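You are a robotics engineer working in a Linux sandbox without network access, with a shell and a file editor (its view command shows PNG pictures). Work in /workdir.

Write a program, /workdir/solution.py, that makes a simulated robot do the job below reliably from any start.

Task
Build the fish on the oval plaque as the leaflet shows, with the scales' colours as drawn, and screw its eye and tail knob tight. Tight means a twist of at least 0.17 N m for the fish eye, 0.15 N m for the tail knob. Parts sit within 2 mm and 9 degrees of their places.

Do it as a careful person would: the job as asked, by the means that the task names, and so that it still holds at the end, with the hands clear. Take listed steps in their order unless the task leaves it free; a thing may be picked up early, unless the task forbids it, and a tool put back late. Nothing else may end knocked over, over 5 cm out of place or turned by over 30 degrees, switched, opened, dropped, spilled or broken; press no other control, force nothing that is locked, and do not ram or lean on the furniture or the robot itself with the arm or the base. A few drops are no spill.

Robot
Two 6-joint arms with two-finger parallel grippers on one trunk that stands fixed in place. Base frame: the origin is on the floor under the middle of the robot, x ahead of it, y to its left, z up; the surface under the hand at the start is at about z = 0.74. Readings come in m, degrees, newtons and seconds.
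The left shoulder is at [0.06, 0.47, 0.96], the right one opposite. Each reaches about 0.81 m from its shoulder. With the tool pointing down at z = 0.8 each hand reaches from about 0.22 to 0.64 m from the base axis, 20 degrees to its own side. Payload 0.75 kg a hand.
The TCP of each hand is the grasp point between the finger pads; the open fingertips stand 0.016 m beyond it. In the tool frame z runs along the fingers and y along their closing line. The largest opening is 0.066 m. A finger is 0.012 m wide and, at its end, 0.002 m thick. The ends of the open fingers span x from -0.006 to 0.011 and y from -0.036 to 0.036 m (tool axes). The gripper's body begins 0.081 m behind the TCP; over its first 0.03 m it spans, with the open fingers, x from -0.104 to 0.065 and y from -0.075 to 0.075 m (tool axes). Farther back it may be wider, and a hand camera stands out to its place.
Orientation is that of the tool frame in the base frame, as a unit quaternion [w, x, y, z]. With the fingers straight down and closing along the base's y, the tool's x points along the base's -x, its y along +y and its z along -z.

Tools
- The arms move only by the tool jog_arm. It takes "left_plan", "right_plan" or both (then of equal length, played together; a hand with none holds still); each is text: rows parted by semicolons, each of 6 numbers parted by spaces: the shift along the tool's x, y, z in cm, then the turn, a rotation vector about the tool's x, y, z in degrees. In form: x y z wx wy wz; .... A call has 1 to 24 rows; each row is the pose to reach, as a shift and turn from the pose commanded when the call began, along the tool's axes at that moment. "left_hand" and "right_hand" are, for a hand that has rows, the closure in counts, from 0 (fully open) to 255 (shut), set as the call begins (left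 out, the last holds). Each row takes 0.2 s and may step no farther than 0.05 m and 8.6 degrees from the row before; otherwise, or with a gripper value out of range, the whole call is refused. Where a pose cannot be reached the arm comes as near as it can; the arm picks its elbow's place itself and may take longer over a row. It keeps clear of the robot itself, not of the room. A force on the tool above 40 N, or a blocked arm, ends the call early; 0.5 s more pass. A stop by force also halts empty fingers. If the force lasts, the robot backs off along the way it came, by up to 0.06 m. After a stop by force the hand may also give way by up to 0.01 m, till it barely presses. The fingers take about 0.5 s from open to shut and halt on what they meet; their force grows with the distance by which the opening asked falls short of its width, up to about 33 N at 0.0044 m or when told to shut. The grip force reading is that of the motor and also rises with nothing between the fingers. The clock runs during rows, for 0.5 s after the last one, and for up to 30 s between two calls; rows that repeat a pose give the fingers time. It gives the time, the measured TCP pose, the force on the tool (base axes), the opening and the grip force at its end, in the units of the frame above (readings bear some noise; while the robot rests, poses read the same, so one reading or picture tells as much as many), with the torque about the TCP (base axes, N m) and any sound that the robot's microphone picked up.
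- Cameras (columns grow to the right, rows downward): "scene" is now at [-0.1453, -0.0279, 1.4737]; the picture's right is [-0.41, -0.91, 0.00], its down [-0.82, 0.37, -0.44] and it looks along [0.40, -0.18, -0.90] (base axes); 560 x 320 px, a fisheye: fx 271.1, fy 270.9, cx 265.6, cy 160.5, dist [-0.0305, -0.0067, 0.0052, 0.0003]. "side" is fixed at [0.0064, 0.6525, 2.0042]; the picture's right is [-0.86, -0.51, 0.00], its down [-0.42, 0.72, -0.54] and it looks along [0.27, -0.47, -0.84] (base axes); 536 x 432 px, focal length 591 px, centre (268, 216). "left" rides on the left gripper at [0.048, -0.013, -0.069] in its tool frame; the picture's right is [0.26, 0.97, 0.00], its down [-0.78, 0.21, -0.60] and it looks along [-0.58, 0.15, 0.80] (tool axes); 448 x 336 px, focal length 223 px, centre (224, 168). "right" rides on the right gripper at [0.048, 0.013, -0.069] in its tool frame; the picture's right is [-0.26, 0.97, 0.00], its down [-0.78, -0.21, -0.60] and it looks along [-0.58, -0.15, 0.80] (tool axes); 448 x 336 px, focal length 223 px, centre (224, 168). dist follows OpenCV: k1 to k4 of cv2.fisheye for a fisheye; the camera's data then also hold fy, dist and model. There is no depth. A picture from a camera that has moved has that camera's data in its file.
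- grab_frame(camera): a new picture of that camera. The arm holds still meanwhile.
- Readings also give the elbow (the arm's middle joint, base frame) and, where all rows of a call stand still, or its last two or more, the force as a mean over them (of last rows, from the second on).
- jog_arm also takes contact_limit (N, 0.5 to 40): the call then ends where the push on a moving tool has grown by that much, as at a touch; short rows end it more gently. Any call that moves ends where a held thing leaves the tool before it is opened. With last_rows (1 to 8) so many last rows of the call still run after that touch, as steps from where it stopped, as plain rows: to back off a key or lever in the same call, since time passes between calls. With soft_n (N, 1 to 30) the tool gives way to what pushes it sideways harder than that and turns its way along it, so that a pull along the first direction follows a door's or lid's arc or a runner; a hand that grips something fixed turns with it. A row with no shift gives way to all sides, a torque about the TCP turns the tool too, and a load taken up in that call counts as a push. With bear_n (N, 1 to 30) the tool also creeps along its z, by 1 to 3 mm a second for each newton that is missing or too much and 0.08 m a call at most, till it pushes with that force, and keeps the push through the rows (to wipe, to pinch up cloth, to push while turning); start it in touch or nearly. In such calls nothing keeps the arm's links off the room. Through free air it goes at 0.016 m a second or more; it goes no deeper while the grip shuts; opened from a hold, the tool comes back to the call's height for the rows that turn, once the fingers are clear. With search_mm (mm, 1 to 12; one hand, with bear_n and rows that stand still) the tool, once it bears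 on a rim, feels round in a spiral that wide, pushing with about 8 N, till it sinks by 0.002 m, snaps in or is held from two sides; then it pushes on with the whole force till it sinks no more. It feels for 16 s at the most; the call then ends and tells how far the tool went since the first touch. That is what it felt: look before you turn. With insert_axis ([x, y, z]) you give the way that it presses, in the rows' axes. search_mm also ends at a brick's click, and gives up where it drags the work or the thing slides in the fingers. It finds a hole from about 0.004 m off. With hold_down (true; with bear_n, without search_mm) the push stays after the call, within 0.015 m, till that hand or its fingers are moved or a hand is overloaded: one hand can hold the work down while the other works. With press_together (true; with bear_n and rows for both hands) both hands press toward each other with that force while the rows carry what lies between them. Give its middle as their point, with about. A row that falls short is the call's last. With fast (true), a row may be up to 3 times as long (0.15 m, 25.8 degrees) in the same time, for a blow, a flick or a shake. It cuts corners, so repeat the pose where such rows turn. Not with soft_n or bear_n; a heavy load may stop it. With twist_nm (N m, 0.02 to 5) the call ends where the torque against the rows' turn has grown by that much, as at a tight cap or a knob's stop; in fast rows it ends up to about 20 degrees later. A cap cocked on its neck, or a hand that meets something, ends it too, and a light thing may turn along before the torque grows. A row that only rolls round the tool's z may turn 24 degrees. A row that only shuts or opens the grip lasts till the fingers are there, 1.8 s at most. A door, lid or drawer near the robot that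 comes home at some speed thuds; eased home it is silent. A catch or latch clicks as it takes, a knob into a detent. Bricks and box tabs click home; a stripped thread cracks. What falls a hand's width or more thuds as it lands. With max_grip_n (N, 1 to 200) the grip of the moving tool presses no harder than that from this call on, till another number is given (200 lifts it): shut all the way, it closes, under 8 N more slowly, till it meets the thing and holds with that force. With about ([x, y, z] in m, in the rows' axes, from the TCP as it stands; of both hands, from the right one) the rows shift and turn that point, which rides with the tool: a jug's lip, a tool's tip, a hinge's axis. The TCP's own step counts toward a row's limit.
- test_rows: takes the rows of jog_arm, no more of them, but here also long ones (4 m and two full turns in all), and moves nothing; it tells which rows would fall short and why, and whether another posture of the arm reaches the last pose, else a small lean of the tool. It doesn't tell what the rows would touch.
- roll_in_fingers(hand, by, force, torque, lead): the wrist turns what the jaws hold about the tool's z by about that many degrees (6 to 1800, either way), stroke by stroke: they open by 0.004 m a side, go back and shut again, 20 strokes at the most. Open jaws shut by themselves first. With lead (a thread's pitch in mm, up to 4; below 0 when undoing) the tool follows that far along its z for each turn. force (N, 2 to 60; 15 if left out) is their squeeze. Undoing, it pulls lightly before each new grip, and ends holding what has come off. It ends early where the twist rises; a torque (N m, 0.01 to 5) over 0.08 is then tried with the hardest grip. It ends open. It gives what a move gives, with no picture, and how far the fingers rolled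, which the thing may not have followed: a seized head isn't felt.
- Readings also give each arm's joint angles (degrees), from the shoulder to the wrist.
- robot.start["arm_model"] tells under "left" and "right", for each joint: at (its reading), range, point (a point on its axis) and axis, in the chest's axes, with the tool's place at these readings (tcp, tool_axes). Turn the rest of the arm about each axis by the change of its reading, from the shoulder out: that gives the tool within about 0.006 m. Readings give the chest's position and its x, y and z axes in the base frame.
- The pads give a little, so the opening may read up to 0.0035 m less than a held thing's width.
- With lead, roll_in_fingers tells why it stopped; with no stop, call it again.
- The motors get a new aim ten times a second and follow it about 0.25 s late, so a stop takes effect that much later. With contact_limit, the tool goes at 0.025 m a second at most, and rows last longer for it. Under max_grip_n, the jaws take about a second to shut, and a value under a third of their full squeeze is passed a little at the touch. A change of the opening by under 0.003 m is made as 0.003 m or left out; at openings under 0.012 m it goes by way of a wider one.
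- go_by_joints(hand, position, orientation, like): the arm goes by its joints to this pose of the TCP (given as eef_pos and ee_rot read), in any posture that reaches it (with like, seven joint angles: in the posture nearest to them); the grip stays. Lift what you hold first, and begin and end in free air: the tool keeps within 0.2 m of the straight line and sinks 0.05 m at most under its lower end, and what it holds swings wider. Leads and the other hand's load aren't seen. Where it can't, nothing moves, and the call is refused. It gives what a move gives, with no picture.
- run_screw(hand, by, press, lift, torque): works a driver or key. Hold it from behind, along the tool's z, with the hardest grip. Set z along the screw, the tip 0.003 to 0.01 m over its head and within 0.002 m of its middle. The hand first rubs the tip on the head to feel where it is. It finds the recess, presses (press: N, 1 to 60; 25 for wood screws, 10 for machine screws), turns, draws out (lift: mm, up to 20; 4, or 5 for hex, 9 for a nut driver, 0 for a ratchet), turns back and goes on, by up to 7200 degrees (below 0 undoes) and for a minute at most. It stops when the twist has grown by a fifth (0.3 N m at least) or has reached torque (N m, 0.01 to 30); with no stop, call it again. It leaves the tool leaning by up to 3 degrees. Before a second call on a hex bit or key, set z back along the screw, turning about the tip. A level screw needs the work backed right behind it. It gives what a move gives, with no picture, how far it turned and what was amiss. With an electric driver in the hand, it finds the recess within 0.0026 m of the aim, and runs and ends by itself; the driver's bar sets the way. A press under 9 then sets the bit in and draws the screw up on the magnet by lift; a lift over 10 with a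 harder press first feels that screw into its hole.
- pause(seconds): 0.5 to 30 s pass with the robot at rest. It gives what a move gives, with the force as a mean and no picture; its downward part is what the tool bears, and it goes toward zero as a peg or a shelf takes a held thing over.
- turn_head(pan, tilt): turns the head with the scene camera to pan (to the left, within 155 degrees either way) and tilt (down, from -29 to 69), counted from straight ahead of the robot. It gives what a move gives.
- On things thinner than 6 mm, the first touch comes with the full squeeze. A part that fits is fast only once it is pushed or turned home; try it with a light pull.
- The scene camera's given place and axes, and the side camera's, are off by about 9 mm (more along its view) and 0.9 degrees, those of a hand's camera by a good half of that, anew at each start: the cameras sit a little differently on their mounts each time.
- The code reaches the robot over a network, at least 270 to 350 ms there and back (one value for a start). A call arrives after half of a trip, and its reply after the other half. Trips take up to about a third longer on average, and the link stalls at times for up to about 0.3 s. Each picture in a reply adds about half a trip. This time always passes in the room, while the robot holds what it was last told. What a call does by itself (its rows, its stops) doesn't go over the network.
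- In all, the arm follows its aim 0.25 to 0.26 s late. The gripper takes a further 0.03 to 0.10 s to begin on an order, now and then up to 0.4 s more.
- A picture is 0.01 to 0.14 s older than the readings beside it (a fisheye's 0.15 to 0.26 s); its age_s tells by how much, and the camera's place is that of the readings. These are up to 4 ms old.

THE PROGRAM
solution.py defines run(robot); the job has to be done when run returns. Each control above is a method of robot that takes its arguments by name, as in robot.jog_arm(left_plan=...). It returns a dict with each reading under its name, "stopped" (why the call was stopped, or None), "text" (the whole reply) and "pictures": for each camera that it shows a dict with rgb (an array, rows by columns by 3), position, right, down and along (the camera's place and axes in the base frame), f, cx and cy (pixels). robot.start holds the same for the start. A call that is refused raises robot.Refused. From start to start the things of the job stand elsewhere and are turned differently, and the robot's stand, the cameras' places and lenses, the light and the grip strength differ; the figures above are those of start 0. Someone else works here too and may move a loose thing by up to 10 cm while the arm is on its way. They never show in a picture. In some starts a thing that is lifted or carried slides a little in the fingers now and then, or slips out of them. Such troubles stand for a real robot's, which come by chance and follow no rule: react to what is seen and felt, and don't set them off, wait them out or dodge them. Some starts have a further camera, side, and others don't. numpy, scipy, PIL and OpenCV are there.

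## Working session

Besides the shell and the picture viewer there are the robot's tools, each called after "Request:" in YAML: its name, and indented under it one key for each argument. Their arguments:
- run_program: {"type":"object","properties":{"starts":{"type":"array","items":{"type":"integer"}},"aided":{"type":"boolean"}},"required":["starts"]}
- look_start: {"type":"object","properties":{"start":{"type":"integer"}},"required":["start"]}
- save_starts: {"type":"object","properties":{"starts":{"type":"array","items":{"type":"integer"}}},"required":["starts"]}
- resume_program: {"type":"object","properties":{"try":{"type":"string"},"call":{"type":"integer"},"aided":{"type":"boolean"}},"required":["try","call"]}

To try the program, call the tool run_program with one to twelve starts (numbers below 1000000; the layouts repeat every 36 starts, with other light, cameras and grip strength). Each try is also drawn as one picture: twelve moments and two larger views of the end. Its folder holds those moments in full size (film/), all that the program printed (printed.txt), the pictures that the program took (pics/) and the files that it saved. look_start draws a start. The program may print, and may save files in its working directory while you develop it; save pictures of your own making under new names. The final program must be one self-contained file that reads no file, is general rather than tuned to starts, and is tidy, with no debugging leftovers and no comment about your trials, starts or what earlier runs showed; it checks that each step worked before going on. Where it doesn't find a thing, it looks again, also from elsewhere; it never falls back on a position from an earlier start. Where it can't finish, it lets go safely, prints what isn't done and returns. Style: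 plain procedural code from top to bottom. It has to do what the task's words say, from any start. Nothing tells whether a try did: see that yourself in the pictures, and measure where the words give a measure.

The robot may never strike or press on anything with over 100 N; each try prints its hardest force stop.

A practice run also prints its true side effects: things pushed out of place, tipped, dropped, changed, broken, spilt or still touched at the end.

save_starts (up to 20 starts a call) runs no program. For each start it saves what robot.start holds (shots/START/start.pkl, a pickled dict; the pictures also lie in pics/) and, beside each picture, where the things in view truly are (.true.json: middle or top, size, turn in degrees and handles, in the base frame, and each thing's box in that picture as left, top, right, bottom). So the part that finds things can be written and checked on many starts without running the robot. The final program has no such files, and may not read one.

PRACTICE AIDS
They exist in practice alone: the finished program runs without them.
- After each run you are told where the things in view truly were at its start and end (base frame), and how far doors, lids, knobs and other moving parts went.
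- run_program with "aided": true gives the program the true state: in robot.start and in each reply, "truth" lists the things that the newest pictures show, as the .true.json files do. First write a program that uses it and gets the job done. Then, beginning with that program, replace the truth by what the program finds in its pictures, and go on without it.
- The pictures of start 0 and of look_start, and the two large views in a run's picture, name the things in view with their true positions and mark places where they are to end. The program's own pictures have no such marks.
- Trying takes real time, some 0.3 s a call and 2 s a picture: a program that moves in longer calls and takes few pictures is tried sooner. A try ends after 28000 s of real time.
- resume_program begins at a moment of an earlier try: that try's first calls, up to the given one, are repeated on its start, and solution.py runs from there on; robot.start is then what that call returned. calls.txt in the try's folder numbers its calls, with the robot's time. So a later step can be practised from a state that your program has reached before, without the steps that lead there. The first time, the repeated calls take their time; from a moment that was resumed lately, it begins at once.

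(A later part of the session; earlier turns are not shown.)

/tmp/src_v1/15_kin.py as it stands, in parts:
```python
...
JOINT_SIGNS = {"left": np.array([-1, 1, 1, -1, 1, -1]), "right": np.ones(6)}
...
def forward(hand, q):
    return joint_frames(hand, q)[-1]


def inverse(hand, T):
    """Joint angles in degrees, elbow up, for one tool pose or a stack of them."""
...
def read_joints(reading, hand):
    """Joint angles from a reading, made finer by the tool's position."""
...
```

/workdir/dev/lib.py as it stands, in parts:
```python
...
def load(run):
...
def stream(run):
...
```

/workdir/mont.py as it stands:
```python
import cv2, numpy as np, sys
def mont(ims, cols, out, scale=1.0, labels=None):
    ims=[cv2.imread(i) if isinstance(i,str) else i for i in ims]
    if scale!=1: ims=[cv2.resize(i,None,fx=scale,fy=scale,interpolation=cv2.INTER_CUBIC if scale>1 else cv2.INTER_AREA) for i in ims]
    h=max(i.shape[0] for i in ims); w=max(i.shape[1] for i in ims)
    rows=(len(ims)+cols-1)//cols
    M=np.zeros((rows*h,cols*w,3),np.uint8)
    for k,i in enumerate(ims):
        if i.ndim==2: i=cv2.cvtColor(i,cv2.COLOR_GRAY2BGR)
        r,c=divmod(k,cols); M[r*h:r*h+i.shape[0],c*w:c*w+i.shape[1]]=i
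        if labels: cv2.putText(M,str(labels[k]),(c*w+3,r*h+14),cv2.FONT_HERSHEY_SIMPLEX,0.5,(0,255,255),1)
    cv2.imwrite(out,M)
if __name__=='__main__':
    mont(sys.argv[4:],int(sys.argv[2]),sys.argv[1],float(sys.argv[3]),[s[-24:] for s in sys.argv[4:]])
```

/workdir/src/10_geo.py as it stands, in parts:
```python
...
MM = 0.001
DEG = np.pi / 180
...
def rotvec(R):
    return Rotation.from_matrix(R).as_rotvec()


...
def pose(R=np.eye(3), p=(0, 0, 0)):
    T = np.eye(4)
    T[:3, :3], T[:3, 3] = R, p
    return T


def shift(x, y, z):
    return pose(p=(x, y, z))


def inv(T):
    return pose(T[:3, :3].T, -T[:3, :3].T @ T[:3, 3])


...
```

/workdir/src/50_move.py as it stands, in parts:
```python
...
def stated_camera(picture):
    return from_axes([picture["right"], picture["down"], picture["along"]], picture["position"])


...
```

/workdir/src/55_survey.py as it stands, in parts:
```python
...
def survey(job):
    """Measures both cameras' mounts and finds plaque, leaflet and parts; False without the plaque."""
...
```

```bash
cd /workdir && cat src/60_plan.py src/70_handle.py src/80_task.py dev/wrap.py dev/x5.py
```

```text
# ---------------------------------------------------------------- choosing hand, grasp and relay spot

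HEADINGS = np.arange(0, 360, 15)
PITCHES = np.array([-24, -12, 0, 8, 16, 24, 32, 40, 48])
GRASP_AXES = np.array([[tool_axes(heading, pitch) for pitch in PITCHES] for heading in HEADINGS])
PAD_X, TIP_Z = 3.4 * MM, 16.1 * MM
SPOTS = GRID[25:-60:10, 50:-50:10].reshape(-1, 3).astype(float) * [1, 1, 0] + [0, 0, TABLE_Z]
RELAY_COST = 4


def leaflet_front(job):
    """For each column of the table's grid, the x at which the leaflet's foot stands."""
    front = np.full(len(GRID_Y), 9.0)
    for blob in blobs(closed(job.paper & (GRID[..., 0] > 0.5) & ~opened(job.table, 6), 3), 0.004, 1):
        np.minimum.at(front, blob[:, 1], GRID_X[blob[:, 0]])
    return minimum_filter1d(median_filter(front, 21), 15)


def grasp_poses(kind):
    """The tool's pose in a part's frame for each heading and pitch."""
    pad = [0 if kind in (KNOB, EYE) else PAD_X, 0, TIP_Z]
    grasps = np.tile(np.eye(4), GRASP_AXES.shape[:2] + (1, 1))
    grasps[..., :3, :3] = GRASP_AXES
    grasps[..., :3, 3] = -GRASP_AXES @ pad
    grasps[..., 2, 3] += kind.tip_height + 4 * MM * np.abs(np.sin(PITCHES * DEG))
    return grasps


def effort(job, hand, tools):
    """How awkward each tool pose is for an arm; infinite where it can't or mustn't go."""
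    q = inverse(hand, tools)
    room = clearance(job, np.swapaxes(tools[..., :3, :3] @ HAND_POINTS.T + tools[..., :3, 3:], -1, -2)).min(-1)
    margins = [(q[..., 2] - 33) / 25, (172 - q[..., 2]) / 8, (120 - np.abs(q[..., 3])) / 70, (q[..., 4] - 12) / 15,
               (118 - q[..., 4]) / 10, (163 - np.abs(q[..., 5])) / 20, (room - 0.006) / 0.025]
    cost = sum(np.where(m < 0, np.inf, 3 * np.clip(1 - m, 0, 1) ** 2) for m in margins)
    return cost + np.arccos(np.clip(-tools[..., 2, 2], -1, 1)) / (25 * DEG)


def spot_efforts(job):
    """For each hand, the effort of each grasp at each spot of the table."""
    tools = np.tile(grasp_poses(SCALE), (len(SPOTS), 1, 1, 1, 1))
    tools[..., :3, 3] += SPOTS[:, None, None]
    return {hand: np.array([effort(job, hand, part) for part in tools], np.float32) for hand in HANDS}


def room_at_spots(job, part):
    """How much bare table there would be round the part at each spot."""
    bare = job.table & ~footprint_map([job.plaque] + without(job.parts, part))
    column, row = cells_of(SPOTS).T
    return cv2.distanceTransform(np.pad(bare, 1).astype(np.uint8), cv2.DIST_L2, 5)[row + 1, column + 1] * CELL \
        - max(part.kind.shape.radius, 0.025)


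def fitting_efforts(job, part, seat):
    """The effort of setting the part on its seat with each grasp."""
    cost = effort(job, "right", job.plaque.T @ seat @ grasp_poses(part.kind)) + np.abs(PITCHES) / 12
    if part.kind in (KNOB, EYE):
        return np.where(PITCHES == 0, cost.min(0, keepdims=True), np.inf) + 0 * HEADINGS[:, None]
    trailing = {"scale": 180, "fin": 0, "tail": 180, "head": 0}[part.kind.name]
    return cost + 1.5 * (1 - np.cos((HEADINGS - trailing) * DEG))[:, None]


def plan_move(job, part, seat):
    """The next move of a part toward its seat: hand, grasp and, if it has to be set down on the way, where."""
    room = room_at_spots(job, part)
    usable = np.flatnonzero(room > 0.008)
    goal = (job.plaque.T @ seat)[:3, 3]
    detour = norm(SPOTS[usable] - part.T[:3, 3]) + norm(SPOTS[usable] - goal)
    stop = RELAY_COST + 2 * detour + 2 * np.clip(1 - room[usable] / 0.03, 0, 1)
    onward = {"left": np.full(GRASP_AXES.shape[:2], np.inf), "right": fitting_efforts(job, part, seat)}
    relays = {hand: np.full(GRASP_AXES.shape[:2] + (2,), -1) for hand in HANDS}
    efforts = {hand: job.spot_efforts[hand][usable] for hand in HANDS}
    for _ in range(3 if len(usable) else 0):
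        for turn in range(len(HEADINGS)):
            there = {hand: np.roll(efforts[hand], -turn, 1) for hand in HANDS}
            rest = stop + np.min([(there[hand] + onward[hand]).min((1, 2)) for hand in HANDS], 0)
            for hand in HANDS:
                total = there[hand] + rest[:, None, None]
                better = total.min(0) < onward[hand]
                onward[hand] = np.minimum(onward[hand], total.min(0))
                relays[hand][better] = np.c_[usable[total.argmin(0)[better]], np.full(better.sum(), turn)]
    grasps, plans = grasp_poses(part.kind), []
    for hand in HANDS:
        total = effort(job, hand, part.T @ grasps) + onward[hand]
        best = np.unravel_index(total.argmin(), total.shape)
        spot, turn = relays[hand][best]
        plans.append(Record(cost=total[best], arm=job.arms[hand], grasp=grasps[best],
                            relay=pose(rot_z(HEADINGS[turn]), SPOTS[spot]) if spot >= 0 else None))
    return min(plans, key=lambda plan: plan.cost)


# ---------------------------------------------------------------- picking a part up and setting it down

FIRM_GRIP = np.array([1 * MM, 0.4 * MM, 1 * MM, 1 * DEG, 1.2 * DEG, 3 * DEG])
SLID_GRIP = np.array([4 * MM, 0.6 * MM, 4 * MM, 2 * DEG, 10 * DEG, 10 * DEG])


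def sight(job, arm, part, doubt):
    """Measures a loose part from close by, or one like it if it has been moved; False if none shows."""
    view = look(job, arm)
    part.T = flat(part.T)
    loosen(job.known, part, doubt, 8, 0.7 * MM)
    if track_part(job, view, part):
        return True
    camera = camera_pose(job.known, view)
    skip = footprint_map([job.plaque] + without(job.parts, part))
    fits = find_parts(view, camera, sort_cells(view, camera, arm.wood), arm.wood, [part.kind], skip)
    fits = [fit for fit in fits if fit.colour == part.colour]
    if not fits:
        return False
    fit = min(fits, key=lambda fit: norm((camera @ fit.T - part.T)[:3, 3]))
    part.T = flat(camera @ fit.T)
    loosen(job.known, part, 0.01, 8, 1 * MM)
    return track_part(job, view, part, fit.T)


def holds(job, arm):
    return arm.load is not None and abs(opening(job, arm) - arm.load.kind.grip_width) < 3.5 * MM


def measure_load(job, arm, view):
    """Finds how the part sits in the fingers; False if the picture doesn't tell."""
    kind = arm.load.kind
    carry = carried_to(inv(shift(*apply(arm.gripped, [0, 0, kind.tip_height + 4 * MM]))) @ arm.gripped)
    firm, slid = [fit_shape(view, kind.shape, inv(arm.mount) @ arm.gripped, carry * sigmas ** 2 @ carry.T, levels)
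                  for sigmas, levels in ((FIRM_GRIP, [(2, 1.2), (1, 1)]), (SLID_GRIP, [(4, 1.2), (2, 1.2), (1, 1)]))]
    if firm and slid and slid.score > max(firm.score + 0.06, 0.4):
        arm.gripped, firm = arm.mount @ slid.T, slid
        dbg('SLID')
    if not firm or firm.score < 0.25:
        return False
    arm.held = arm.mount @ firm.T
    return True


def pick(job, plan, part):
    """Grips and lifts a part; False if it isn't where it was or doesn't stay in the fingers."""
    arm, planned = plan.arm, part.T
    if not travel(job, arm, raised(part.T @ plan.grasp, 0.04), OPEN):
        return False
    for doubt, height in ((0.008, 0.016), (0.003, 0), (0.002, 0), (0.002, 0), (0.002, None)):
        if not sight(job, arm, part, doubt):
            dbg('NOT SEEN')
            job.parts = without(job.parts, part)
            return False
        if part.kind in (KNOB, EYE):
            part.T = part.T @ pose(rot_z(yaw_of(planned) - yaw_of(part.T)))
        moved, off = gap(planned, part.T), gap(part.T @ plan.grasp, tool_pose(job, arm))
        dbg('sighted', moved * U, 'tool off', off * U)
        if norm(off[:2]) < 2.2 * MM and abs(off[2]) < 1.3 * MM:
            break
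        if norm(moved[:3]) > 0.02 or norm(moved[3:]) > 15 * DEG or height is None:
            return False
        steer(job, arm, raised(part.T @ plan.grasp, height), part.kind.grip_width + 0.024)
    held = inv(tool_pose(job, arm)) @ part.T
    arm.load = part
    arm.gripped = arm.held = shift(0, -apply(held, [0, 0, part.kind.tip_height + 4 * MM])[1], 0) @ held
    set_fingers(job, arm, 0)
    dbg('grip', opening(job, arm))
    if holds(job, arm):
        rise(job, arm)
    return holds(job, arm)


def release(job, arm):
    """Opens the fingers a little and draws them off the part."""
    part, arm.load = arm.load, None
    part.T = tool_pose(job, arm) @ arm.held
    set_fingers(job, arm, part.kind.grip_width + 0.011)
    T = tool_pose(job, arm)
    follow(job, arm, [raised(T, height) for height in (0.004, 0.012, 0.024)])
    follow(job, arm, [raised(T, 0.04)] * 2, OPEN)


def set_down(job, arm, spot):
    """Sets the part that is held on a spot of the table."""
    part = arm.load
    travel(job, arm, raised(spot, 0.03) @ inv(arm.held))
    if not holds(job, arm):
        return
    measure_load(job, arm, look(job, arm))
    steer(job, arm, raised(spot, -1.5 * MM) @ inv(arm.held), stride=0.004)
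    dbg('set down', gap(spot, tool_pose(job, arm) @ arm.held) * U, job.reading[arm.hand + '_wrist_force'])
    release(job, arm)
    sight(job, arm, part, 0.004)


# ---------------------------------------------------------------- fitting a part to the plaque

GUESSES = np.mgrid[-16:17, -16:17].T * 0.25 * MM
PEG_HEIGHT = (PEG_TOP - PLAQUE_TOP) * MM


def offset(job, arm, step):
    """How far the held part is from its seat, in the seat's axes."""
    return gap(job.plaque.T @ step.seat, tool_pose(job, arm) @ arm.held)


def over_seat(job, arm, step, height, aside=(0, 0), turn=0):
    return job.plaque.T @ step.seat @ pose(rot_z(turn), [*aside, height]) @ inv(arm.held)


def take_aim(job, arm):
    view = look(job, arm)
    measure_load(job, arm, view)
    return track_work(job, view)


def line_up(job, arm, step):
    """Brings the held part just over its peg or stud."""
    travel(job, arm, over_seat(job, arm, step, step.entry + 0.022))
    jostle(job.known, job.plaque, 0.5 * MM, 0.2)
    for height in (0.012, 0.004, None):
        if not holds(job, arm):
            return False
        seen = take_aim(job, arm)
        dbg('aim', seen, offset(job, arm, step) * U, 'held', arm.held[:3, 3] * 1e3)
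        if height:
            steer(job, arm, over_seat(job, arm, step, step.entry + height), stride=0.004)
    return True


def dab(job, arm, step, top, depth, aside=(0, 0), turn=0):
    """Lowers the held part from just over the height top by depth; tells how far it got below top."""
    heights = [top + 0.003] * (1 if offset(job, arm, step)[2] > top + 0.002 else 2)
    heights += list(np.linspace(top + 0.001, top - depth, 4))
    follow(job, arm, [over_seat(job, arm, step, height, aside, turn) for height in heights])
    dbg('dab', np.array(aside) * 1e3, turn, offset(job, arm, step) * U, job.reading['right_wrist_force'])
    return top - offset(job, arm, step)[2]


def find_peg(job, arm, step):
    """Dabs the part where its hole most likely is over the peg, till it sinks on."""
    chances = (1 + (norm(GUESSES) / (1.5 * MM)) ** 2) ** -3
    for _ in range(12):
        aside = GUESSES.reshape(-1, 2)[blur(chances, 3).argmax()]
        if dab(job, arm, step, step.entry, 0.0062, aside) > 0.003:
            return True
        if not holds(job, arm):
            break
        take_aim(job, arm)
        dbg('stuck at', offset(job, arm, step) * U)
        chances *= 1 - 0.85 * np.exp(-(norm(GUESSES - offset(job, arm, step)[:2]) / (1.1 * MM)) ** 3)
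    return False


def insert(job, arm, step):
    """Sets the held part on its peg, or on its stud and pin; False if it doesn't go home."""
    if not find_peg(job, arm, step):
        return False
    if step.entry > PEG_HEIGHT + MM:
        steer(job, arm, over_seat(job, arm, step, PEG_HEIGHT + 0.004), stride=0.004)
    for turn in (0, 0, 2.5, -2.5, 5, -5):
        take_aim(job, arm)
        dbg('ON', name_of(step), offset(job, arm, step) * U, 'heading', yaw_of(inv(arm.held) @ pose(tool_axes(0)).T))
        if offset(job, arm, step)[2] < 0.002:
            return True
        dab(job, arm, step, PEG_HEIGHT if step.entry > PEG_HEIGHT + MM else 0, PEG_HEIGHT + 0.001, turn=turn)
    return False


def is_seated(job, arm, step, part):
    view = look(job, arm)
    jostle(job.known, job.plaque, 1 * MM, 0.4)
    arm.load, arm.held = part, inv(tool_pose(job, arm)) @ job.plaque.T @ step.seat
    track_work(job, view)
    arm.load = None
    expected = expect(job.known, view, job.plaque, step.seat, variances(2 * MM, 5, 2 * MM, 3))
    fit = fit_shape(view, part.kind.shape, expected.T, expected.spread, levels_for(view, part.kind, expected.T))
    dbg('RESULT', name_of(part), fit and fit.x * U, fit and fit.score, truth_of(job, part))
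    part.seat = step.seat @ pose(rot([0, 0, fit.x[5]]))
    return True


# ---------------------------------------------------------------- the job

def leaflet_steps():
    """Each part's seat on the plaque, and how far above it the part meets its peg or stud."""
    rows = [(FIN, "brass", x, y, PLAQUE_TOP, turn, PEG_TOP) for x, y, turn in FIN_PEGS]
    rows += [(TAIL, "brass", *TAIL_STUD[:2], PLAQUE_TOP, 0, TAIL_STUD[2])]
    rows += [(SCALE, colour, x - SOCKET_X, y, PLAQUE_TOP, 0, PEG_TOP) for x, y, colour in SCALE_PEGS]
    rows += [(HEAD, "brass", *HEAD_STUD[:2], PLAQUE_TOP, 0, HEAD_STUD[2]),
             (KNOB, "red", *TAIL_STUD[:2], PLAQUE_TOP + TAIL.height / MM, 0, TAIL_STUD[2]),
             (EYE, "white", *HEAD_STUD[:2], PLAQUE_TOP + HEAD.height / MM, 0, HEAD_STUD[2])]
    return [Record(kind=kind, colour=colour, seat=pose(rot_z(turn), np.array([x, y, z]) * MM), entry=(top - z) * MM)
            for kind, colour, x, y, z, turn, top in rows]


def do_step(job, step):
    for attempt in range(6):
        parts = [part for part in job.parts if part.kind is step.kind and part.colour == step.colour]
        if not parts:
            return False
        part = min(parts, key=lambda part: norm(part.T[:3, 3] - SHOULDER["right"]))
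        plan = plan_move(job, part, step.seat)
        dbg('=====', name_of(part), part.T[:2, 3], plan.arm.hand, '%.1f' % plan.cost, 'q', inverse(plan.arm.hand, part.T @ plan.grasp).round(), plan.relay is not None and plan.relay[:2, 3], 't', job.reading['time'])
        if not np.isfinite(plan.cost):
            return False
        arm = plan.arm
        make_room(job, arm, part.T, job.plaque.T @ step.seat if plan.relay is None else plan.relay)
        if pick(job, plan, part):
            if plan.relay is not None:
                set_down(job, arm, plan.relay)
            else:
                if step.kind in (KNOB, EYE):
                    arm.gripped = arm.held = arm.held @ pose(rot_z(yaw_of(plan.grasp @ pose(tool_axes(0)).T) - 90))
                if line_up(job, arm, step):
                    snapshot(job, 'lined_%d.pkl' % _N[0]) if step.kind in (KNOB, EYE, HEAD, TAIL) else 0
                    (screw if step.kind in (KNOB, EYE) else insert)(job, arm, step)
                    release(job, arm)
                    if is_seated(job, arm, step, part):
                        job.parts = without(job.parts, part)
                        job.fitted.append(part)
                        return True
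        if arm.load is not None:
            dbg('DROPPED')
            arm.load = None
            job.parts = without(job.parts, part)
        if not any(p is part for p in job.parts):
            rise(job, arm, TABLE_Z + 0.2); set_fingers(job, arm, OPEN)
            take_stock(job, look(job, arm))
    return False


def run(robot):
    job = new_job(robot)
    survey(job)
    snapshot(job, 'survey.pkl')
    dbg([(name_of(t), t.sightings) for t in job.parts])
    for step in leaflet_steps():
        if not do_step(job, step):
            print("not done:", name_of(step))
    for arm in job.arms.values():
        park(job, arm)

# ---- development logging
import pickle as _pk, time as _tm, traceback as _tb, copy as _cp
np.set_printoptions(suppress=True, linewidth=200, precision=2)
U = np.array([1e3, 1e3, 1e3, 1 / DEG, 1 / DEG, 1 / DEG])
_F = open('log.bin', 'wb'); _N = [0]; _TR = [None]; _D = open('dbg.txt', 'w')
def dbg(*a): print(_N[0], *a, file=_D, flush=True)
def rec(**k): _pk.dump(dict(k, n=_N[0]), _F); _F.flush()
_ask = ask
def ask(job, control, **arguments):
    _N[0] += 1
    try: r = _ask(job, control, **arguments)
    except job.robot.Refused as e:
        dbg('REFUSED', control, e, arguments); raise
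    if r.get('truth'): _TR[0] = r['truth']
    if r['stopped']: dbg('STOPPED', control, r['stopped'])
    rec(what='call', name=control, k=arguments, r={k: v for k, v in r.items() if k != 'pictures'}, before={h: a.command for h, a in job.arms.items()})
    return r
_look = look
def look(job, arm):
    v = _look(job, arm); v.n = _N[0]
    rec(what='view', view=dict(vars(v), rgb=v.rgb.astype('u1'), free=None), C=camera_pose(job.known, v))
    return v
_fit = fit_shape
def fit_shape(view, shape, T0, spread, levels, start=None, free=None):
    f = _fit(view, shape, T0, spread, levels, start, free)
    who = _tb.extract_stack(limit=2)[0].name
    if who not in ('find_parts', 'find_plaque'):
        name = [k.name for k in LOOSE_KINDS + [PLAQUE] if k.shape is shape]
        rec(what='fit', who=who, view=view.n, kind=name and name[0], T0=T0, spread=spread, fit=f and dict(vars(f)))
        dbg('  fit', who, view.n, name and name[0], f and '%.2f strain %.1f x %s' % (f.score, f.strain, f.x * U))
    return f
def snapshot(job, name):
    _pk.dump(dict(known=job.known, arms=job.arms, table=job.table, paper=job.paper, leaflet=job.leaflet, plaque=job.plaque, parts=job.parts, fitted=job.fitted, n=_N[0]), open(name, 'wb'))
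def truth_of(job, part, T=None):
    if not _TR[0]: return None
    T = part.T if T is None else T
    off = {'scale': -5.3, 'fin': -13.7, 'tail': 25, 'plaque': 12}.get(part.kind.name, 0)
    c = [t for t in _TR[0] if part.kind.name in t['name'] and (part.kind is not SCALE or part.colour in t['name'])]
    t = min(c, key=lambda t: norm(np.array(t['centre'][:2]) - T[:2, 3]), default=None)
    if t is None or norm(np.array(t['centre'][:2]) - T[:2, 3]) > .04: return None
    return (pose(rot_z(t['yaw']), t['centre'][:2] + [t['foot_top_z'][0]]) @ shift(off * MM, 0, 0))[:3, 3] * 1e3, t['yaw'], t['tilt'], t['foot_top_z']
_run = run
def run(robot):
    t = _tm.time()
    try: _run(robot)
    finally: print('real %.0f s, cpu %.0f s' % (_tm.time() - t, _tm.process_time()))
_steps = leaflet_steps
def leaflet_steps():
    s = _steps(); return s[:4] + s[-3:-1] if int(os.getcwd().split('start')[1]) % 4 == 1 else s[:4] + [s[-3], s[-1]]
class Done(Exception): pass
def screw(job, arm, step): raise Done
_r0 = run
def run(robot):
    try: _r0(robot)
    except Done: pass
```

```bash
cd /workdir && cat src/45_detect.py; cat dev/d.sh dev/v2.py dev/v3.py dev/lib.py dev/ed.py; ls runs* 2>/dev/null | head -30; ls
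```

```text
# ---------------------------------------------------------------- finding things in a picture

CELL = 0.002
GRID_X, GRID_Y = np.arange(0.16, 0.82, CELL), np.arange(-1.04, 0.62, CELL)
GRID = np.stack(np.meshgrid(GRID_X, GRID_Y, [TABLE_Z + 0.01], indexing="ij"), -1)[:, :, 0].astype(np.float32)
ON_TABLE = np.diag(np.array([0.008, 0.008, 0.008, 0.05, 0.05, 0.3]) ** 2)
LEAST_SCORES = {("scale", "teal"): 0.66, ("scale", "red"): 0.68, ("scale", "white"): 0.8, ("fin", "brass"): 0.6,
                ("tail", "brass"): 0.6, ("head", "brass"): 0.6, ("tail knob", "red"): 0.5, ("eye", "white"): 0.75}


def cells_of(points):
    """Column and row in the table's grid."""
    return np.round((np.asarray(points)[..., 1::-1] - [GRID_Y[0], GRID_X[0]]) / CELL).astype(np.int32)


def footprint(kind, T):
    return apply(T, level(kind.outline, 0))[:, :2]


def footprint_map(things):
    cover = np.zeros(GRID.shape[:2], np.uint8)
    for thing in things:
        cv2.fillPoly(cover, [cells_of(footprint(thing.kind, thing.T))], 1)
    return cover > 0


def hues(rgb):
    """Redness and blueness, as logarithms of their share against green."""
    logs = np.log(rgb + 8)
    return logs[..., ::2] - logs[..., 1:2]


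def opened(mask, cells):
    return grow(~grow(~mask, cells), cells)


def closed(mask, cells):
    return ~grow(~grow(mask, cells), cells)


def from_above(view, camera):
    """The picture laid on the table's grid, and the cells that it shows."""
    points = apply(inv(camera).astype(np.float32), GRID)
    spots = project(view, points).astype(np.float32)
    steep = norm(points) < 2.2 * (camera[2, 3] - TABLE_Z)
    shown = (cv2.remap(view.free.astype(np.uint8), spots, None, cv2.INTER_NEAREST) > 0) & (points[..., 2] > 0.02)
    return cv2.remap(blur(view.rgb, 0.7), spots, None, cv2.INTER_LINEAR), shown & steep


def table_hue(tops):
    """The hue that most of the work area has in these views from above."""
    middle = (GRID[..., 0] > 0.2) & (GRID[..., 0] < 0.6) & (GRID[..., 1] > -0.75) & (GRID[..., 1] < 0.2)
    samples = np.concatenate([hues(rgb[shown & middle][::7]) for rgb, shown in tops])
    counts, reds, blues = np.histogram2d(*samples.T, bins=100, range=[[-0.5, 0.5]] * 2)
    i, j = np.unravel_index(blur(counts, 2).argmax(), counts.shape)
    return np.array([reds[i], blues[j]], np.float32) + 0.005


def sort_cells(view, camera, wood):
    """What each cell of the table's grid looks like in this view; wood is the table's hue."""
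    rgb, shown = from_above(view, camera)
    hue, light = hues(rgb) - wood, rgb.max(2)
    bare = shown & (norm(hue) < 0.07) & (light > 50)
    if bare.sum() < 100:
        bare = shown | ~shown.any()
    usual = np.median(light[bare]) + 1
    weight = shrink(bare & (np.abs(light / usual - 1) < 0.3), 4)
    local = (blur(shrink(light, 4) * weight, 5) + 0.01 * usual) / (blur(weight, 5) + 0.01)
    light = light / cv2.resize(local, light.shape[::-1])
    return Record(shown=shown, hue=hue, light=light,
                  table=shown & (norm(hue) < 0.16) & (light > 0.7) & (light < 1.2),
                  part=shown & ((norm(hue) > np.where(light > 0.7, 0.4, 0.7)) | (light > 1.25) | (hue[..., 0] < -0.2)),
                  board=shown & (light < 0.9) & (hue[..., 0] > 0.09) & (norm(hue) < 0.7),
                  paper=shown & (light > 1.25) & (norm(hue) < 0.3))


def blobs(mask, least, most):
    """The rows and columns of each patch whose area lies between these."""
    count, labels, stats, _ = cv2.connectedComponentsWithStats(mask.astype(np.uint8))
    for label in range(1, count):
        x, y, w, h, area = stats[label]
        if least < area * CELL ** 2 < most:
            yield np.argwhere(labels[y:y + h, x:x + w] == label) + [y, x]


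def match_outline(kind, blob, shown, turns, step=1):
    """For each turn, how well the kind's outline can cover the blob, and its pose for that."""
    half = int(norm(kind.outline).max() / CELL / step) + 2
    margin = 2 * half * step
    corner, size = blob.min(0) - margin, np.ptp(blob, axis=0) + 2 * margin
    inside = np.zeros(size, np.float32)
    inside[tuple((blob - corner).T)] = 1
    visible = np.pad(shown, margin)[corner[0] + margin:, corner[1] + margin:][:size[0], :size[1]]
    inside, visible = shrink(inside, step), shrink(visible, step)
    matches = []
    for turn in turns:
        stencil = np.zeros((2 * half + 1, 2 * half + 1), np.float32)
        outline = footprint(kind, pose(rot_z(turn)))[:, ::-1] / CELL / step + half
        cv2.fillPoly(stencil, [np.round(outline).astype(np.int32)], 1)
        hit, seen = (cv2.matchTemplate(image, stencil, cv2.TM_CCORR) for image in (inside, visible))
        overlap = hit / (inside.sum() + np.maximum(seen, 0.7 * stencil.sum()) - hit)
        cell = (np.array(np.unravel_index(overlap.argmax(), overlap.shape)) + half + 0.5) * step - 0.5 + corner
        matches.append((overlap.max(), pose(rot_z(turn), np.r_[cell * CELL + [GRID_X[0], GRID_Y[0]], TABLE_Z])))
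    peaks = [m for i, m in enumerate(matches) if m[0] >= max(matches[i - 1][0], matches[(i + 1) % len(turns)][0])]
    return sorted(peaks, key=lambda m: -m[0])


def levels_for(view, kind, T, coarse=True):
    """The steps of a fit, from coarse to fine, that suit the size of a part in the picture."""
    pixels = view.f * min(kind.shape.radius, 0.04) / norm(T[:3, 3])
    return [(step, 1.2) for step in (8, 4, 2) if (7 if coarse else 18) * step < pixels] + [(1, 1)]


def colour_of(view, kind, T, wood):
    """The name of the colour that a fitted part shows."""
    labels = paint(view, kind.shape, T)
    inside = ((labels == 3) | (labels == 7) if kind is SCALE else labels > 1) & view.free
    core = ~grow(~inside, 1)
    hue = hues(view.rgb[core if core.sum() > 12 else inside]) - wood
    if len(hue) < 4:
        return None
    red, blue = np.median(hue, axis=0)
    if red < -0.12:
        return "teal"
    if blue < -0.33 and red < -0.7 * blue:
        return "brass"
    return "red" if red + 0.5 * blue > 0.14 else "white"


def share_shown(view, kind, T):
    spots = np.round(project(view, apply(T, level(kind.outline, kind.tip_height)))).astype(int)
    inside = (spots >= 0).all(1) & (spots < view.free.shape[::-1]).all(1)
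    return view.free[spots[inside, 1], spots[inside, 0]].sum() / len(spots)


def find_parts(view, camera, cells, wood, kinds, skip):
    """The loose parts that a view shows outside the cells to skip, posed in the camera's frame."""
    found = []
    for blob in blobs(opened(closed(cells.part & ~skip, 2) & cells.shown, 1), 180e-6, 0.012):
        guesses = []
        for kind in kinds:
            if 0.45 < len(blob) * CELL ** 2 / kind.area < 2:
                turns = [0] if kind in (KNOB, EYE) else range(0, 360, 15)
                guesses += [(o, kind, inv(camera) @ T) for o, T in match_outline(kind, blob, cells.shown, turns)[:4]]
        fits = []
        for overlap, kind, T in guesses:
            if overlap > max(0.45, max(g[0] for g in guesses) - 0.12):
                fit = fit_shape(view, kind.shape, T, ON_TABLE, levels_for(view, kind, T), T)
                if fit and fit.strain < 16:
                    fit.kind, fit.colour = kind, colour_of(view, kind, fit.T, wood)
                    if fit.score > LEAST_SCORES.get((kind.name, fit.colour), 1):
                        fits.append(fit)
        best = max(fits, key=lambda f: f.score, default=None)
        if best and share_shown(view, best.kind, best.T) > (0.6 if best.colour == "brass" else 0.85):
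            found.append(best)
    return found


def find_plaque(view, camera, cells):
    """The plaque's fit in a view that shows most of it, else None."""
    fits = []
    for blob in blobs(opened(closed(opened(cells.board, 2), 6), 10), 0.02, 0.1):
        filled = cv2.fillConvexPoly(np.zeros(cells.shown.shape, np.uint8), cv2.convexHull(blob[:, ::-1].copy()), 1)
        overlap, T = match_outline(PLAQUE, np.argwhere((filled > 0) & cells.shown), cells.shown, range(0, 360, 10), 4)[0]
        rough = overlap > 0.6 and fit_shape(view, BOARD, inv(camera) @ T, 4 * ON_TABLE, [(8, 1.5), (4, 1.5), (2, 1.5)])
        for turn in (0, 180) if rough else ():
            T = rough.T @ shift(*OVAL_MIDDLE) @ pose(rot_z(turn)) @ shift(*-OVAL_MIDDLE)
            fit = fit_shape(view, PLAQUE.shape, T, ON_TABLE, [(2, 2), (2, 1.2), (1, 1)])
            pegs = fit and fit_shape(view, PEGS, fit.T, ON_TABLE / 1000, [(1, 1.2)])
            if pegs and min(fit.score, pegs.score) > 0.55:
                fits.append(fit)
    return max(fits, key=lambda f: f.score, default=None)


#!/bin/bash
# d.sh run from to [pattern to drop]
awk -v a=$2 -v b=$3 '($1+0>=a && $1+0<=b)' /workdir/runs/$1/dbg.txt | grep -Ev "${4:-XXXX}" | sed -E 's/ +/ /g; s/\[ /[/g; s/ \]/]/g; s/array//g' | cut -c1-${W:-190}
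# usage: v2.py out cols run:n,n,n ...   full views with fits overlaid (o suffix)
exec(open('/workdir/dev/lib.py').read())
ims=[];lab=[]
for a in sys.argv[3:]:
    run,ns=a.split(':'); L,V=stream(run)
    for n in ns.split(','):
        k=min(V,key=lambda i:abs(i-int(n.rstrip('o'))-.1)); v=V[k]; im=bgr(v)
        if n[-1]=='o':
            for e in L:
                if e['what']=='fit' and e['view']==k and e['fit'] and e['kind']: overlay(v,KINDS[e['kind']].shape,e['fit']['T'],im)
        ims.append(im); lab.append(run[4:]+' '+str(k))
mont(ims,int(sys.argv[2]),'/workdir/v/'+sys.argv[1]+'.png',1,lab)
# usage: v3.py out cols size run:n,n ...   zoomed part fits
exec(open('/workdir/dev/lib.py').read())
ims=[];lab=[]
for a in sys.argv[4:]:
    run,ns=a.split(':'); L,V=stream(run)
    for n in ns.split(','):
        for e in L:
            if e['what']=='fit' and e['view']==int(n) and e['fit'] and e['kind'] and e['kind']!='plaque':
                ims.append(show(V[int(n)],KINDS[e['kind']].shape,e['fit']['T'],int(sys.argv[3]))); lab.append('%s %.2f'%(n,e['fit']['score']))
mont(ims,int(sys.argv[2]),'/workdir/v/'+sys.argv[1]+'.png',1,lab)
import sys,os,glob,pickle,time,json; sys.path.insert(0,'/workdir')
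os.environ['OMP_NUM_THREADS']='1'; os.environ['OPENBLAS_NUM_THREADS']='1'
for f in sorted(glob.glob('/workdir/src/*.py')): exec(compile(open(f).read(),f,'exec'))
from mont import mont
np.set_printoptions(suppress=True,linewidth=200,precision=2)
U=np.array([1e3,1e3,1e3,1/DEG,1/DEG,1/DEG])
def mkview(p): return Record(rgb=p['rgb'].astype('f4'),f=p['f'],centre=np.array([p['cx'],p['cy']])-.5,softness=.6,C=from_axes([p['right'],p['down'],p['along']],p['position']))
def show(view,shape,T,size=200):
    u=project(view,apply(T,shape.points)); c=(u.min(0)+u.max(0))/2; r=max((u.max(0)-u.min(0)).max()/2+8,10); r=min(r,260); z=size/(2*r); corner=c-r
    im=cv2.warpAffine(view.rgb,np.array([[z,0,(.5-corner[0])*z-.5],[0,z,(.5-corner[1])*z-.5]]),(size,size),flags=cv2.INTER_CUBIC).clip(0,255).astype('u1')[...,::-1].copy()
    l=paint(view,shape,T,corner,(size,size),z); e=(l!=np.roll(l,1,0))|(l!=np.roll(l,1,1)); o=im.copy(); o[e]=o[e]*.4+np.array([255,0,255])*.6
    return np.vstack([im,o])
def load(run):
    L=pickle.load(open('/workdir/runs/'+run+'/log.pkl','rb')); out=[]
    for h in HANDS:
        p=L[0]['r']['pictures'][h]; X=inv(forward(h,read_joints(L[0]['r'],h)))@mkview(p).C; vs=[]
        for i,e in enumerate(L):
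            if h in e['r'].get('pictures',{}):
                v=mkview(e['r']['pictures'][h]); v.width=e['last'][h+'_width']; v.tag=e['tag']; v.i=i; v.hand=h; v.q=inverse(h,v.C@inv(X)); v.truth=e['r'].get('truth'); v.run=run
                if e['last'][h+'_joint angles'][5]>0: vs.append(v)
        M=fit_mount([v for v in vs if v.width>.065],X)
        for v in vs: v.mount=M; v.free=~finger_mask(v,M); v.C=forward(h,v.q)@M
        out+=vs
    return out
KINDS={k.name:k for k in LOOSE_KINDS+[PLAQUE]}
def stream(run):
    f=open(glob.glob('/workdir/runs/'+run+'/log.bin')[0],'rb'); L=[]
    while 1:
        try: L.append(pickle.load(f))
        except (EOFError,pickle.UnpicklingError): break
    V={}
    for e in L:
        if e['what']=='view':
            v=Record(**e['view']); v.rgb=v.rgb.astype('f4'); v.C=e['C']; v.free=~finger_mask(v,v.mount); V[v.n]=v
    return L,V
def bgr(v): return v.rgb.clip(0,255).astype('u1')[...,::-1].copy()
def overlay(v,shape,T,im=None,col=(255,0,255)):
    im=bgr(v) if im is None else im; l=paint(v,shape,T); e=(l!=np.roll(l,1,0))|(l!=np.roll(l,1,1)); im[e]=im[e]*.4+np.array(col)*.6; return im
def sub(f,a,b,n=1):
    f='/workdir/'+f; s=open(f).read(); assert a in s,(f,a); assert n==0 or s.count(a)==1,('many',f,a); open(f,'w').write(s.replace(a,b))
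def subdef(f,name,new):
    import re
    f='/workdir/'+f; s=open(f).read(); m=re.search(r'^def %s\(.*?(?=^\S|\Z)'%name,s[:],re.S|re.M)
    i=s.index('def %s('%name); m=re.search(r'\n\n\n(?=\S|\Z)|\Z',s[i:]); j=i+m.end()
    open(f,'w').write(s[:i]+(new.strip('\n')+'\n\n\n' if new.strip() else '')+s[j:])
003_start5
004_start0
005_start0
006_start0
007_start0
007_start1
007_start6
008_start1
009_start11
009_start13
009_start21
009_start24
009_start26
009_start9
010_start1
010_start13
011_start1
012_start1
012_start13
012_start5
012_start9
013_start11
013_start21
013_start5
013_start9
014_start11
014_start13
014_start2
014_start5
__pycache__
dev
mk.sh
mont.py
pics
runs
shots
solution.py
src
start0
stats.py
v
```

View /workdir/start0/pics/000_scene.png

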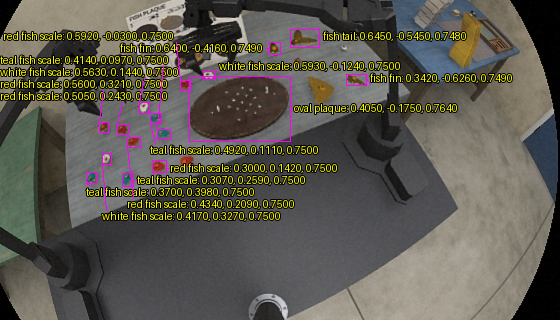

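```bash
cd /workdir && cat > dev/g1.py <<'EOF'
exec(open('/workdir/dev/lib.py').read())
# does go_by_joints use biased or unbiased coordinates?
for run in sys.argv[1:]:
    L,V=stream(run)
    for h in ('right','left'):
        rows=[];bs=[]
        for e in L:
            if e['what']=='call' and e['name']=='go_by_joints' and e['k']['hand']==h and not e['r']['stopped']:
                r=e['r']; q=np.delete(r[h+'_joint angles'],2)*JOINT_SIGNS[h]
                b=forward(h,q)[:3,3]-r[h+'_eef_pos']; bs.append(b)
                w,x,y,z=e['k']['orientation']; rows.append((pose(Rotation.from_quat([x,y,z,w]).as_matrix(),e['k']['position']),q))
        b=np.mean(bs,0)
        o=[]
        for s in (0,1):
            d=np.array([inverse(h,shift(*b*s)@T)-q for T,q in rows])[:,0]
            o.append('%.3f [%.2f %.2f]'%((np.percentile(d,10)+np.percentile(d,90))/2,np.percentile(d,10),np.percentile(d,90)))
        print(run,h,len(rows),'b',b*1e3,'j1 cmd-meas: raw',o[0],' +b',o[1])
EOF
python3 dev/g1.py 014_start11 014_start13 014_start2 014_start5 013_start21 013_start9
```

```text
014_start11 right 16 b [-0.06 -0.12 -0.32] j1 cmd-meas: raw 0.039 [-0.18 0.26]  +b 0.025 [-0.20 0.25]
014_start11 left 8 b [-0.18 -0.02 -0.25] j1 cmd-meas: raw 0.019 [-0.11 0.15]  +b 0.006 [-0.13 0.14]
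014_start13 right 16 b [-0.15  0.03 -0.15] j1 cmd-meas: raw 0.016 [-0.19 0.22]  +b 0.030 [-0.18 0.24]
014_start13 left 8 b [-0.12 -0.   -0.11] j1 cmd-meas: raw 0.025 [-0.07 0.12]  +b 0.017 [-0.08 0.11]
014_start2 right 16 b [-0.05 -0.04 -0.27] j1 cmd-meas: raw 0.003 [-0.09 0.10]  +b 0.000 [-0.09 0.09]
014_start2 left 8 b [-0.05  0.2  -0.24] j1 cmd-meas: raw 0.021 [-0.07 0.11]  +b 0.040 [-0.06 0.14]
014_start5 right 16 b [-0.11 -0.03 -0.27] j1 cmd-meas: raw 0.033 [-0.12 0.18]  +b 0.029 [-0.12 0.18]
014_start5 left 9 b [-0.1  -0.01 -0.12] j1 cmd-meas: raw 0.002 [-0.14 0.14]  +b -0.006 [-0.15 0.13]
013_start21 right 52 b [ 0.05  0.01 -0.27] j1 cmd-meas: raw -0.027 [-0.17 0.12]  +b -0.027 [-0.18 0.12]
013_start21 left 8 b [-0.11 -0.06 -0.16] j1 cmd-meas: raw 0.081 [-0.07 0.23]  +b 0.070 [-0.08 0.22]
013_start9 right 59 b [-0.    0.02 -0.25] j1 cmd-meas: raw 0.022 [-0.16 0.20]  +b 0.026 [-0.15 0.20]
013_start9 left 8 b [-0.19 -0.03 -0.18] j1 cmd-meas: raw 0.027 [-0.09 0.14]  +b 0.012 [-0.11 0.13]
```

```bash
cd /workdir && ls dev | tr '\n' ' '; ls runs/014_start11 runs/014_start11/pics | head -30; cat > dev/g2.py <<'EOF'
exec(open('/workdir/dev/lib.py').read())
for s in sorted(glob.glob('/workdir/shots/*/start.pkl'))[:14]:
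    r=pickle.load(open(s,'rb'))
    o=[]
    for h in ('right','left'):
        T=forward(h,read_joints(r,h)); C=stated_camera(r['pictures'][h]); m=np.array([47.8,12.7 if h=='right' else -12.7,-69.36])*MM
        o+=[(C[:3,3]-T[:3,:3]@m-T[:3,3])*1e3, rotvec((inv(T)@C)[:3,:3])/DEG]
    print(s.split('/')[-2],*o)
EOF
python3 dev/g2.py
```

```text
b1.py ba.py ba0.pkl c1.py d.sh d1.py e1.py e2.py e3.py e4.py e5.py ed.py g.pkl g1.py g2.pkl j1.py j2.py j3.py j4.py k.pkl k1.py lib.py pobs.pkl s1.py s2.py s3.py s4.py s5.py s6.py s7.py s8.py sh2.py shapes.py t1.py t2.py t3.py t4.py t5.py t6.py t7.py t8.py tr.py v1.py v2.py v3.py v4.py wrap.py x1.py x2.py x3.py x4.py x5.py xlib.py z1.py runs/014_start11:
calls.txt
dbg.txt
film
film.png
lined_147.pkl
lined_252.pkl
lined_276.pkl
log.bin
pics
printed.txt
solution.py
survey.pkl

runs/014_start11/pics:
000_left.json
000_left.png
000_right.json
000_right.png
000_scene.json
000_scene.png
000_side.json
000_side.png
005_left.json
005_left.png
007_left.json
007_left.png
009_left.json
009_left.png
012_left.json
0 [ 1.12 -0.43 -0.62] [-25.66 -33.53 100.84] [-0.1   0.34 -0.45] [-31.18 -23.98  72.41]
1 [-1.29 -0.74 -0.6 ] [-25.84 -33.44 100.77] [ 0.29 -0.3  -0.37] [-31.26 -24.03  72.4 ]
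10 [ 1.36 -0.54 -0.59] [-25.74 -33.37 100.81] [ 0.02  0.37 -0.31] [-31.26 -23.95  72.3 ]
11 [ 0.32  1.35 -0.22] [-25.56 -33.52 100.82] [-0.08 -0.24 -0.57] [-31.09 -24.06  72.36]
12 [ 0.9   1.21 -0.66] [-25.62 -33.42 100.9 ] [-0.66 -0.1  -0.33] [-31.15 -23.97  72.47]
13 [ 0.05  1.28 -0.7 ] [-25.58 -33.47 100.79] [-0.12 -0.32 -0.24] [-31.14 -23.98  72.4 ]
14 [ 1.21  0.4  -0.37] [-25.73 -33.46 100.77] [-0.41  0.25 -0.41] [-31.17 -23.95  72.36]
15 [ 0.85  0.88 -0.45] [-25.71 -33.47 100.78] [-0.45  0.22 -0.16] [-31.21 -24.01  72.46]
16 [-1.03 -0.35 -0.4 ] [-25.74 -33.32 100.82] [ 0.38 -0.02 -0.72] [-31.26 -23.83  72.38]
17 [-0.17 -1.58 -0.68] [-25.6  -33.35 100.84] [ 0.5   0.12 -0.4 ] [-31.15 -23.91  72.41]
18 [ 1.57 -0.14 -0.66] [-25.66 -33.37 100.84] [-0.18  0.62 -0.21] [-31.19 -23.9   72.53]
19 [ 1.55 -0.35 -0.92] [-25.66 -33.39 100.66] [-0.17  0.22 -0.47] [-31.24 -23.93  72.35]
2 [ 0.04  1.05 -0.41] [-25.67 -33.46 100.82] [-0.19 -0.26  0.02] [-31.17 -24.01  72.44]
20 [ 1.2  -0.37 -0.71] [-25.8  -33.45 100.81] [ 0.04  0.53 -0.41] [-31.27 -24.04  72.44]
```

```bash
cd /workdir && cat > dev/g3.py <<'EOF'
exec(open('/workdir/dev/lib.py').read())
for run in sys.argv[1:]:
    L,V=stream(run); S=pickle.load(open('/workdir/runs/'+run+'/survey.pkl','rb'))
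    for h in ('right','left'):
        m=np.array([47.8,12.7 if h=='right' else -12.7,-69.36])*MM; B=[];rows=[];Rs=[]
        for e in L:
            if e['what']=='call' and 'time' in e['r']: last=e
            if e['what']=='view' and e['view']['hand']==h:
                C=forward(h,e['view']['q'])@S['arms'][h].stated_mount; R=C[:3,:3]@S['arms'][h].stated_mount[:3,:3].T
                B.append(C[:3,3]-R@m-last['r'][h+'_eef_pos']); Rs.append(R)
        B=np.array(B)*1e3; b=np.median(B,0)
        A=np.concatenate([np.c_[np.eye(3),R] for R in Rs]); x=np.linalg.lstsq(A,B.ravel(),rcond=None)[0]
        for e in L:
            if e['what']=='call' and e['name']=='go_by_joints' and e['k']['hand']==h and not e['r']['stopped']:
                r=e['r']; w,xx,y,z=e['k']['orientation']; rows.append((pose(Rotation.from_quat([xx,y,z,w]).as_matrix(),e['k']['position']),read_joints(r,h)))
        d=np.array([inverse(h,T)-q for T,q in rows])[:,0]
        # jogs
        dj=[]
        calls=[e for e in L if e['what']=='call']
        for e,n in zip(calls,calls[1:]):
            if e['name']=='jog_arm' and h+'_plan' in e['k'] and not e['r']['stopped']: dj.append((inverse(h,n['before'][h])-read_joints(e['r'],h))[0])
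        print(run,h,len(B),'b',b,'sd',B.std(0),'fit',x,'j1 gbj',np.percentile(d,[10,50,90]),'jog',np.percentile(dj or [0],[10,50,90]))
EOF
python3 dev/g3.py 014_start11 014_start13 014_start2 014_start5 013_start21 013_start9
```

```text
014_start11 right 98 b [ 0.36  1.24 -0.68] sd [0.38 0.25 0.29] fit [ 0.38  1.26 -0.61 -0.09  0.23  0.08] j1 gbj [-0.19 -0.05  0.24] jog [-0.26 -0.01  0.13]
014_start11 left 12 b [-0.32 -0.25 -0.39] sd [0.62 0.31 0.33] fit [-0.39 -0.38  1.64  0.06  0.24  2.06] j1 gbj [-0.11  0.08  0.13] jog [-0.04  0.    0.13]
014_start13 right 72 b [-0.19  1.18 -0.54] sd [0.31 0.24 0.29] fit [-0.08  1.15 -0.22 -0.08  0.19  0.39] j1 gbj [-0.19  0.02  0.24] jog [-0.22 -0.04  0.17]
014_start13 left 6 b [-0.19 -0.38 -0.33] sd [0.7  0.19 0.68] fit [  0.57  88.22   2.06   0.88 -88.58   1.5 ] j1 gbj [-0.1  -0.01  0.14] jog [0. 0. 0.]
014_start2 right 67 b [ 0.17  1.17 -0.5 ] sd [0.28 0.18 0.29] fit [ 0.25  1.1  -0.33  0.01  0.08  0.17] j1 gbj [-0.1  -0.02  0.11] jog [-0.09  0.09  0.18]
014_start2 left 6 b [-0.24 -0.07 -0.2 ] sd [0.59 0.12 0.14] fit [ -1.09  93.18   1.46  -0.75 -93.26   0.09] j1 gbj [-0.06  0.03  0.12] jog [0. 0. 0.]
014_start5 right 60 b [ 0.78 -1.1  -0.71] sd [0.32 0.22 0.41] fit [ 0.75 -1.09 -0.47  0.07 -0.03  0.27] j1 gbj [-0.13  0.    0.16] jog [-0.19  0.05  0.19]
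014_start5 left 32 b [ 0.2   0.34 -0.48] sd [0.38 0.24 0.34] fit [0.13 0.25 1.2  0.01 0.1  1.72] j1 gbj [-0.14 -0.01  0.11] jog [-0.15 -0.01  0.17]
013_start21 right 44 b [ 1.08  0.83 -0.56] sd [0.33 0.2  0.25] fit [ 1.05  0.82 -0.49 -0.11 -0.03  0.06] j1 gbj [-0.16  0.03  0.1 ] jog [-0.15  0.02  0.16]
013_start21 left 6 b [-0.42  0.12 -0.43] sd [1.15 0.55 0.39] fit [   1.07  207.41    5.33    0.43 -207.53    2.64] j1 gbj [-0.1   0.08  0.23] jog [0. 0. 0.]
013_start9 right 50 b [ 0.99  0.76 -0.48] sd [0.47 0.24 0.28] fit [ 1.05  0.81  0.04 -0.16 -0.04  0.56] j1 gbj [-0.15  0.05  0.19] jog [-0.16  0.06  0.2 ]
013_start9 left 6 b [-0.31 -0.11 -0.25] sd [0.53 0.17 0.37] fit [ -1.82  26.     1.95  -1.73 -26.12   1.53] j1 gbj [-0.09 -0.    0.15] jog [0. 0. 0.]
```

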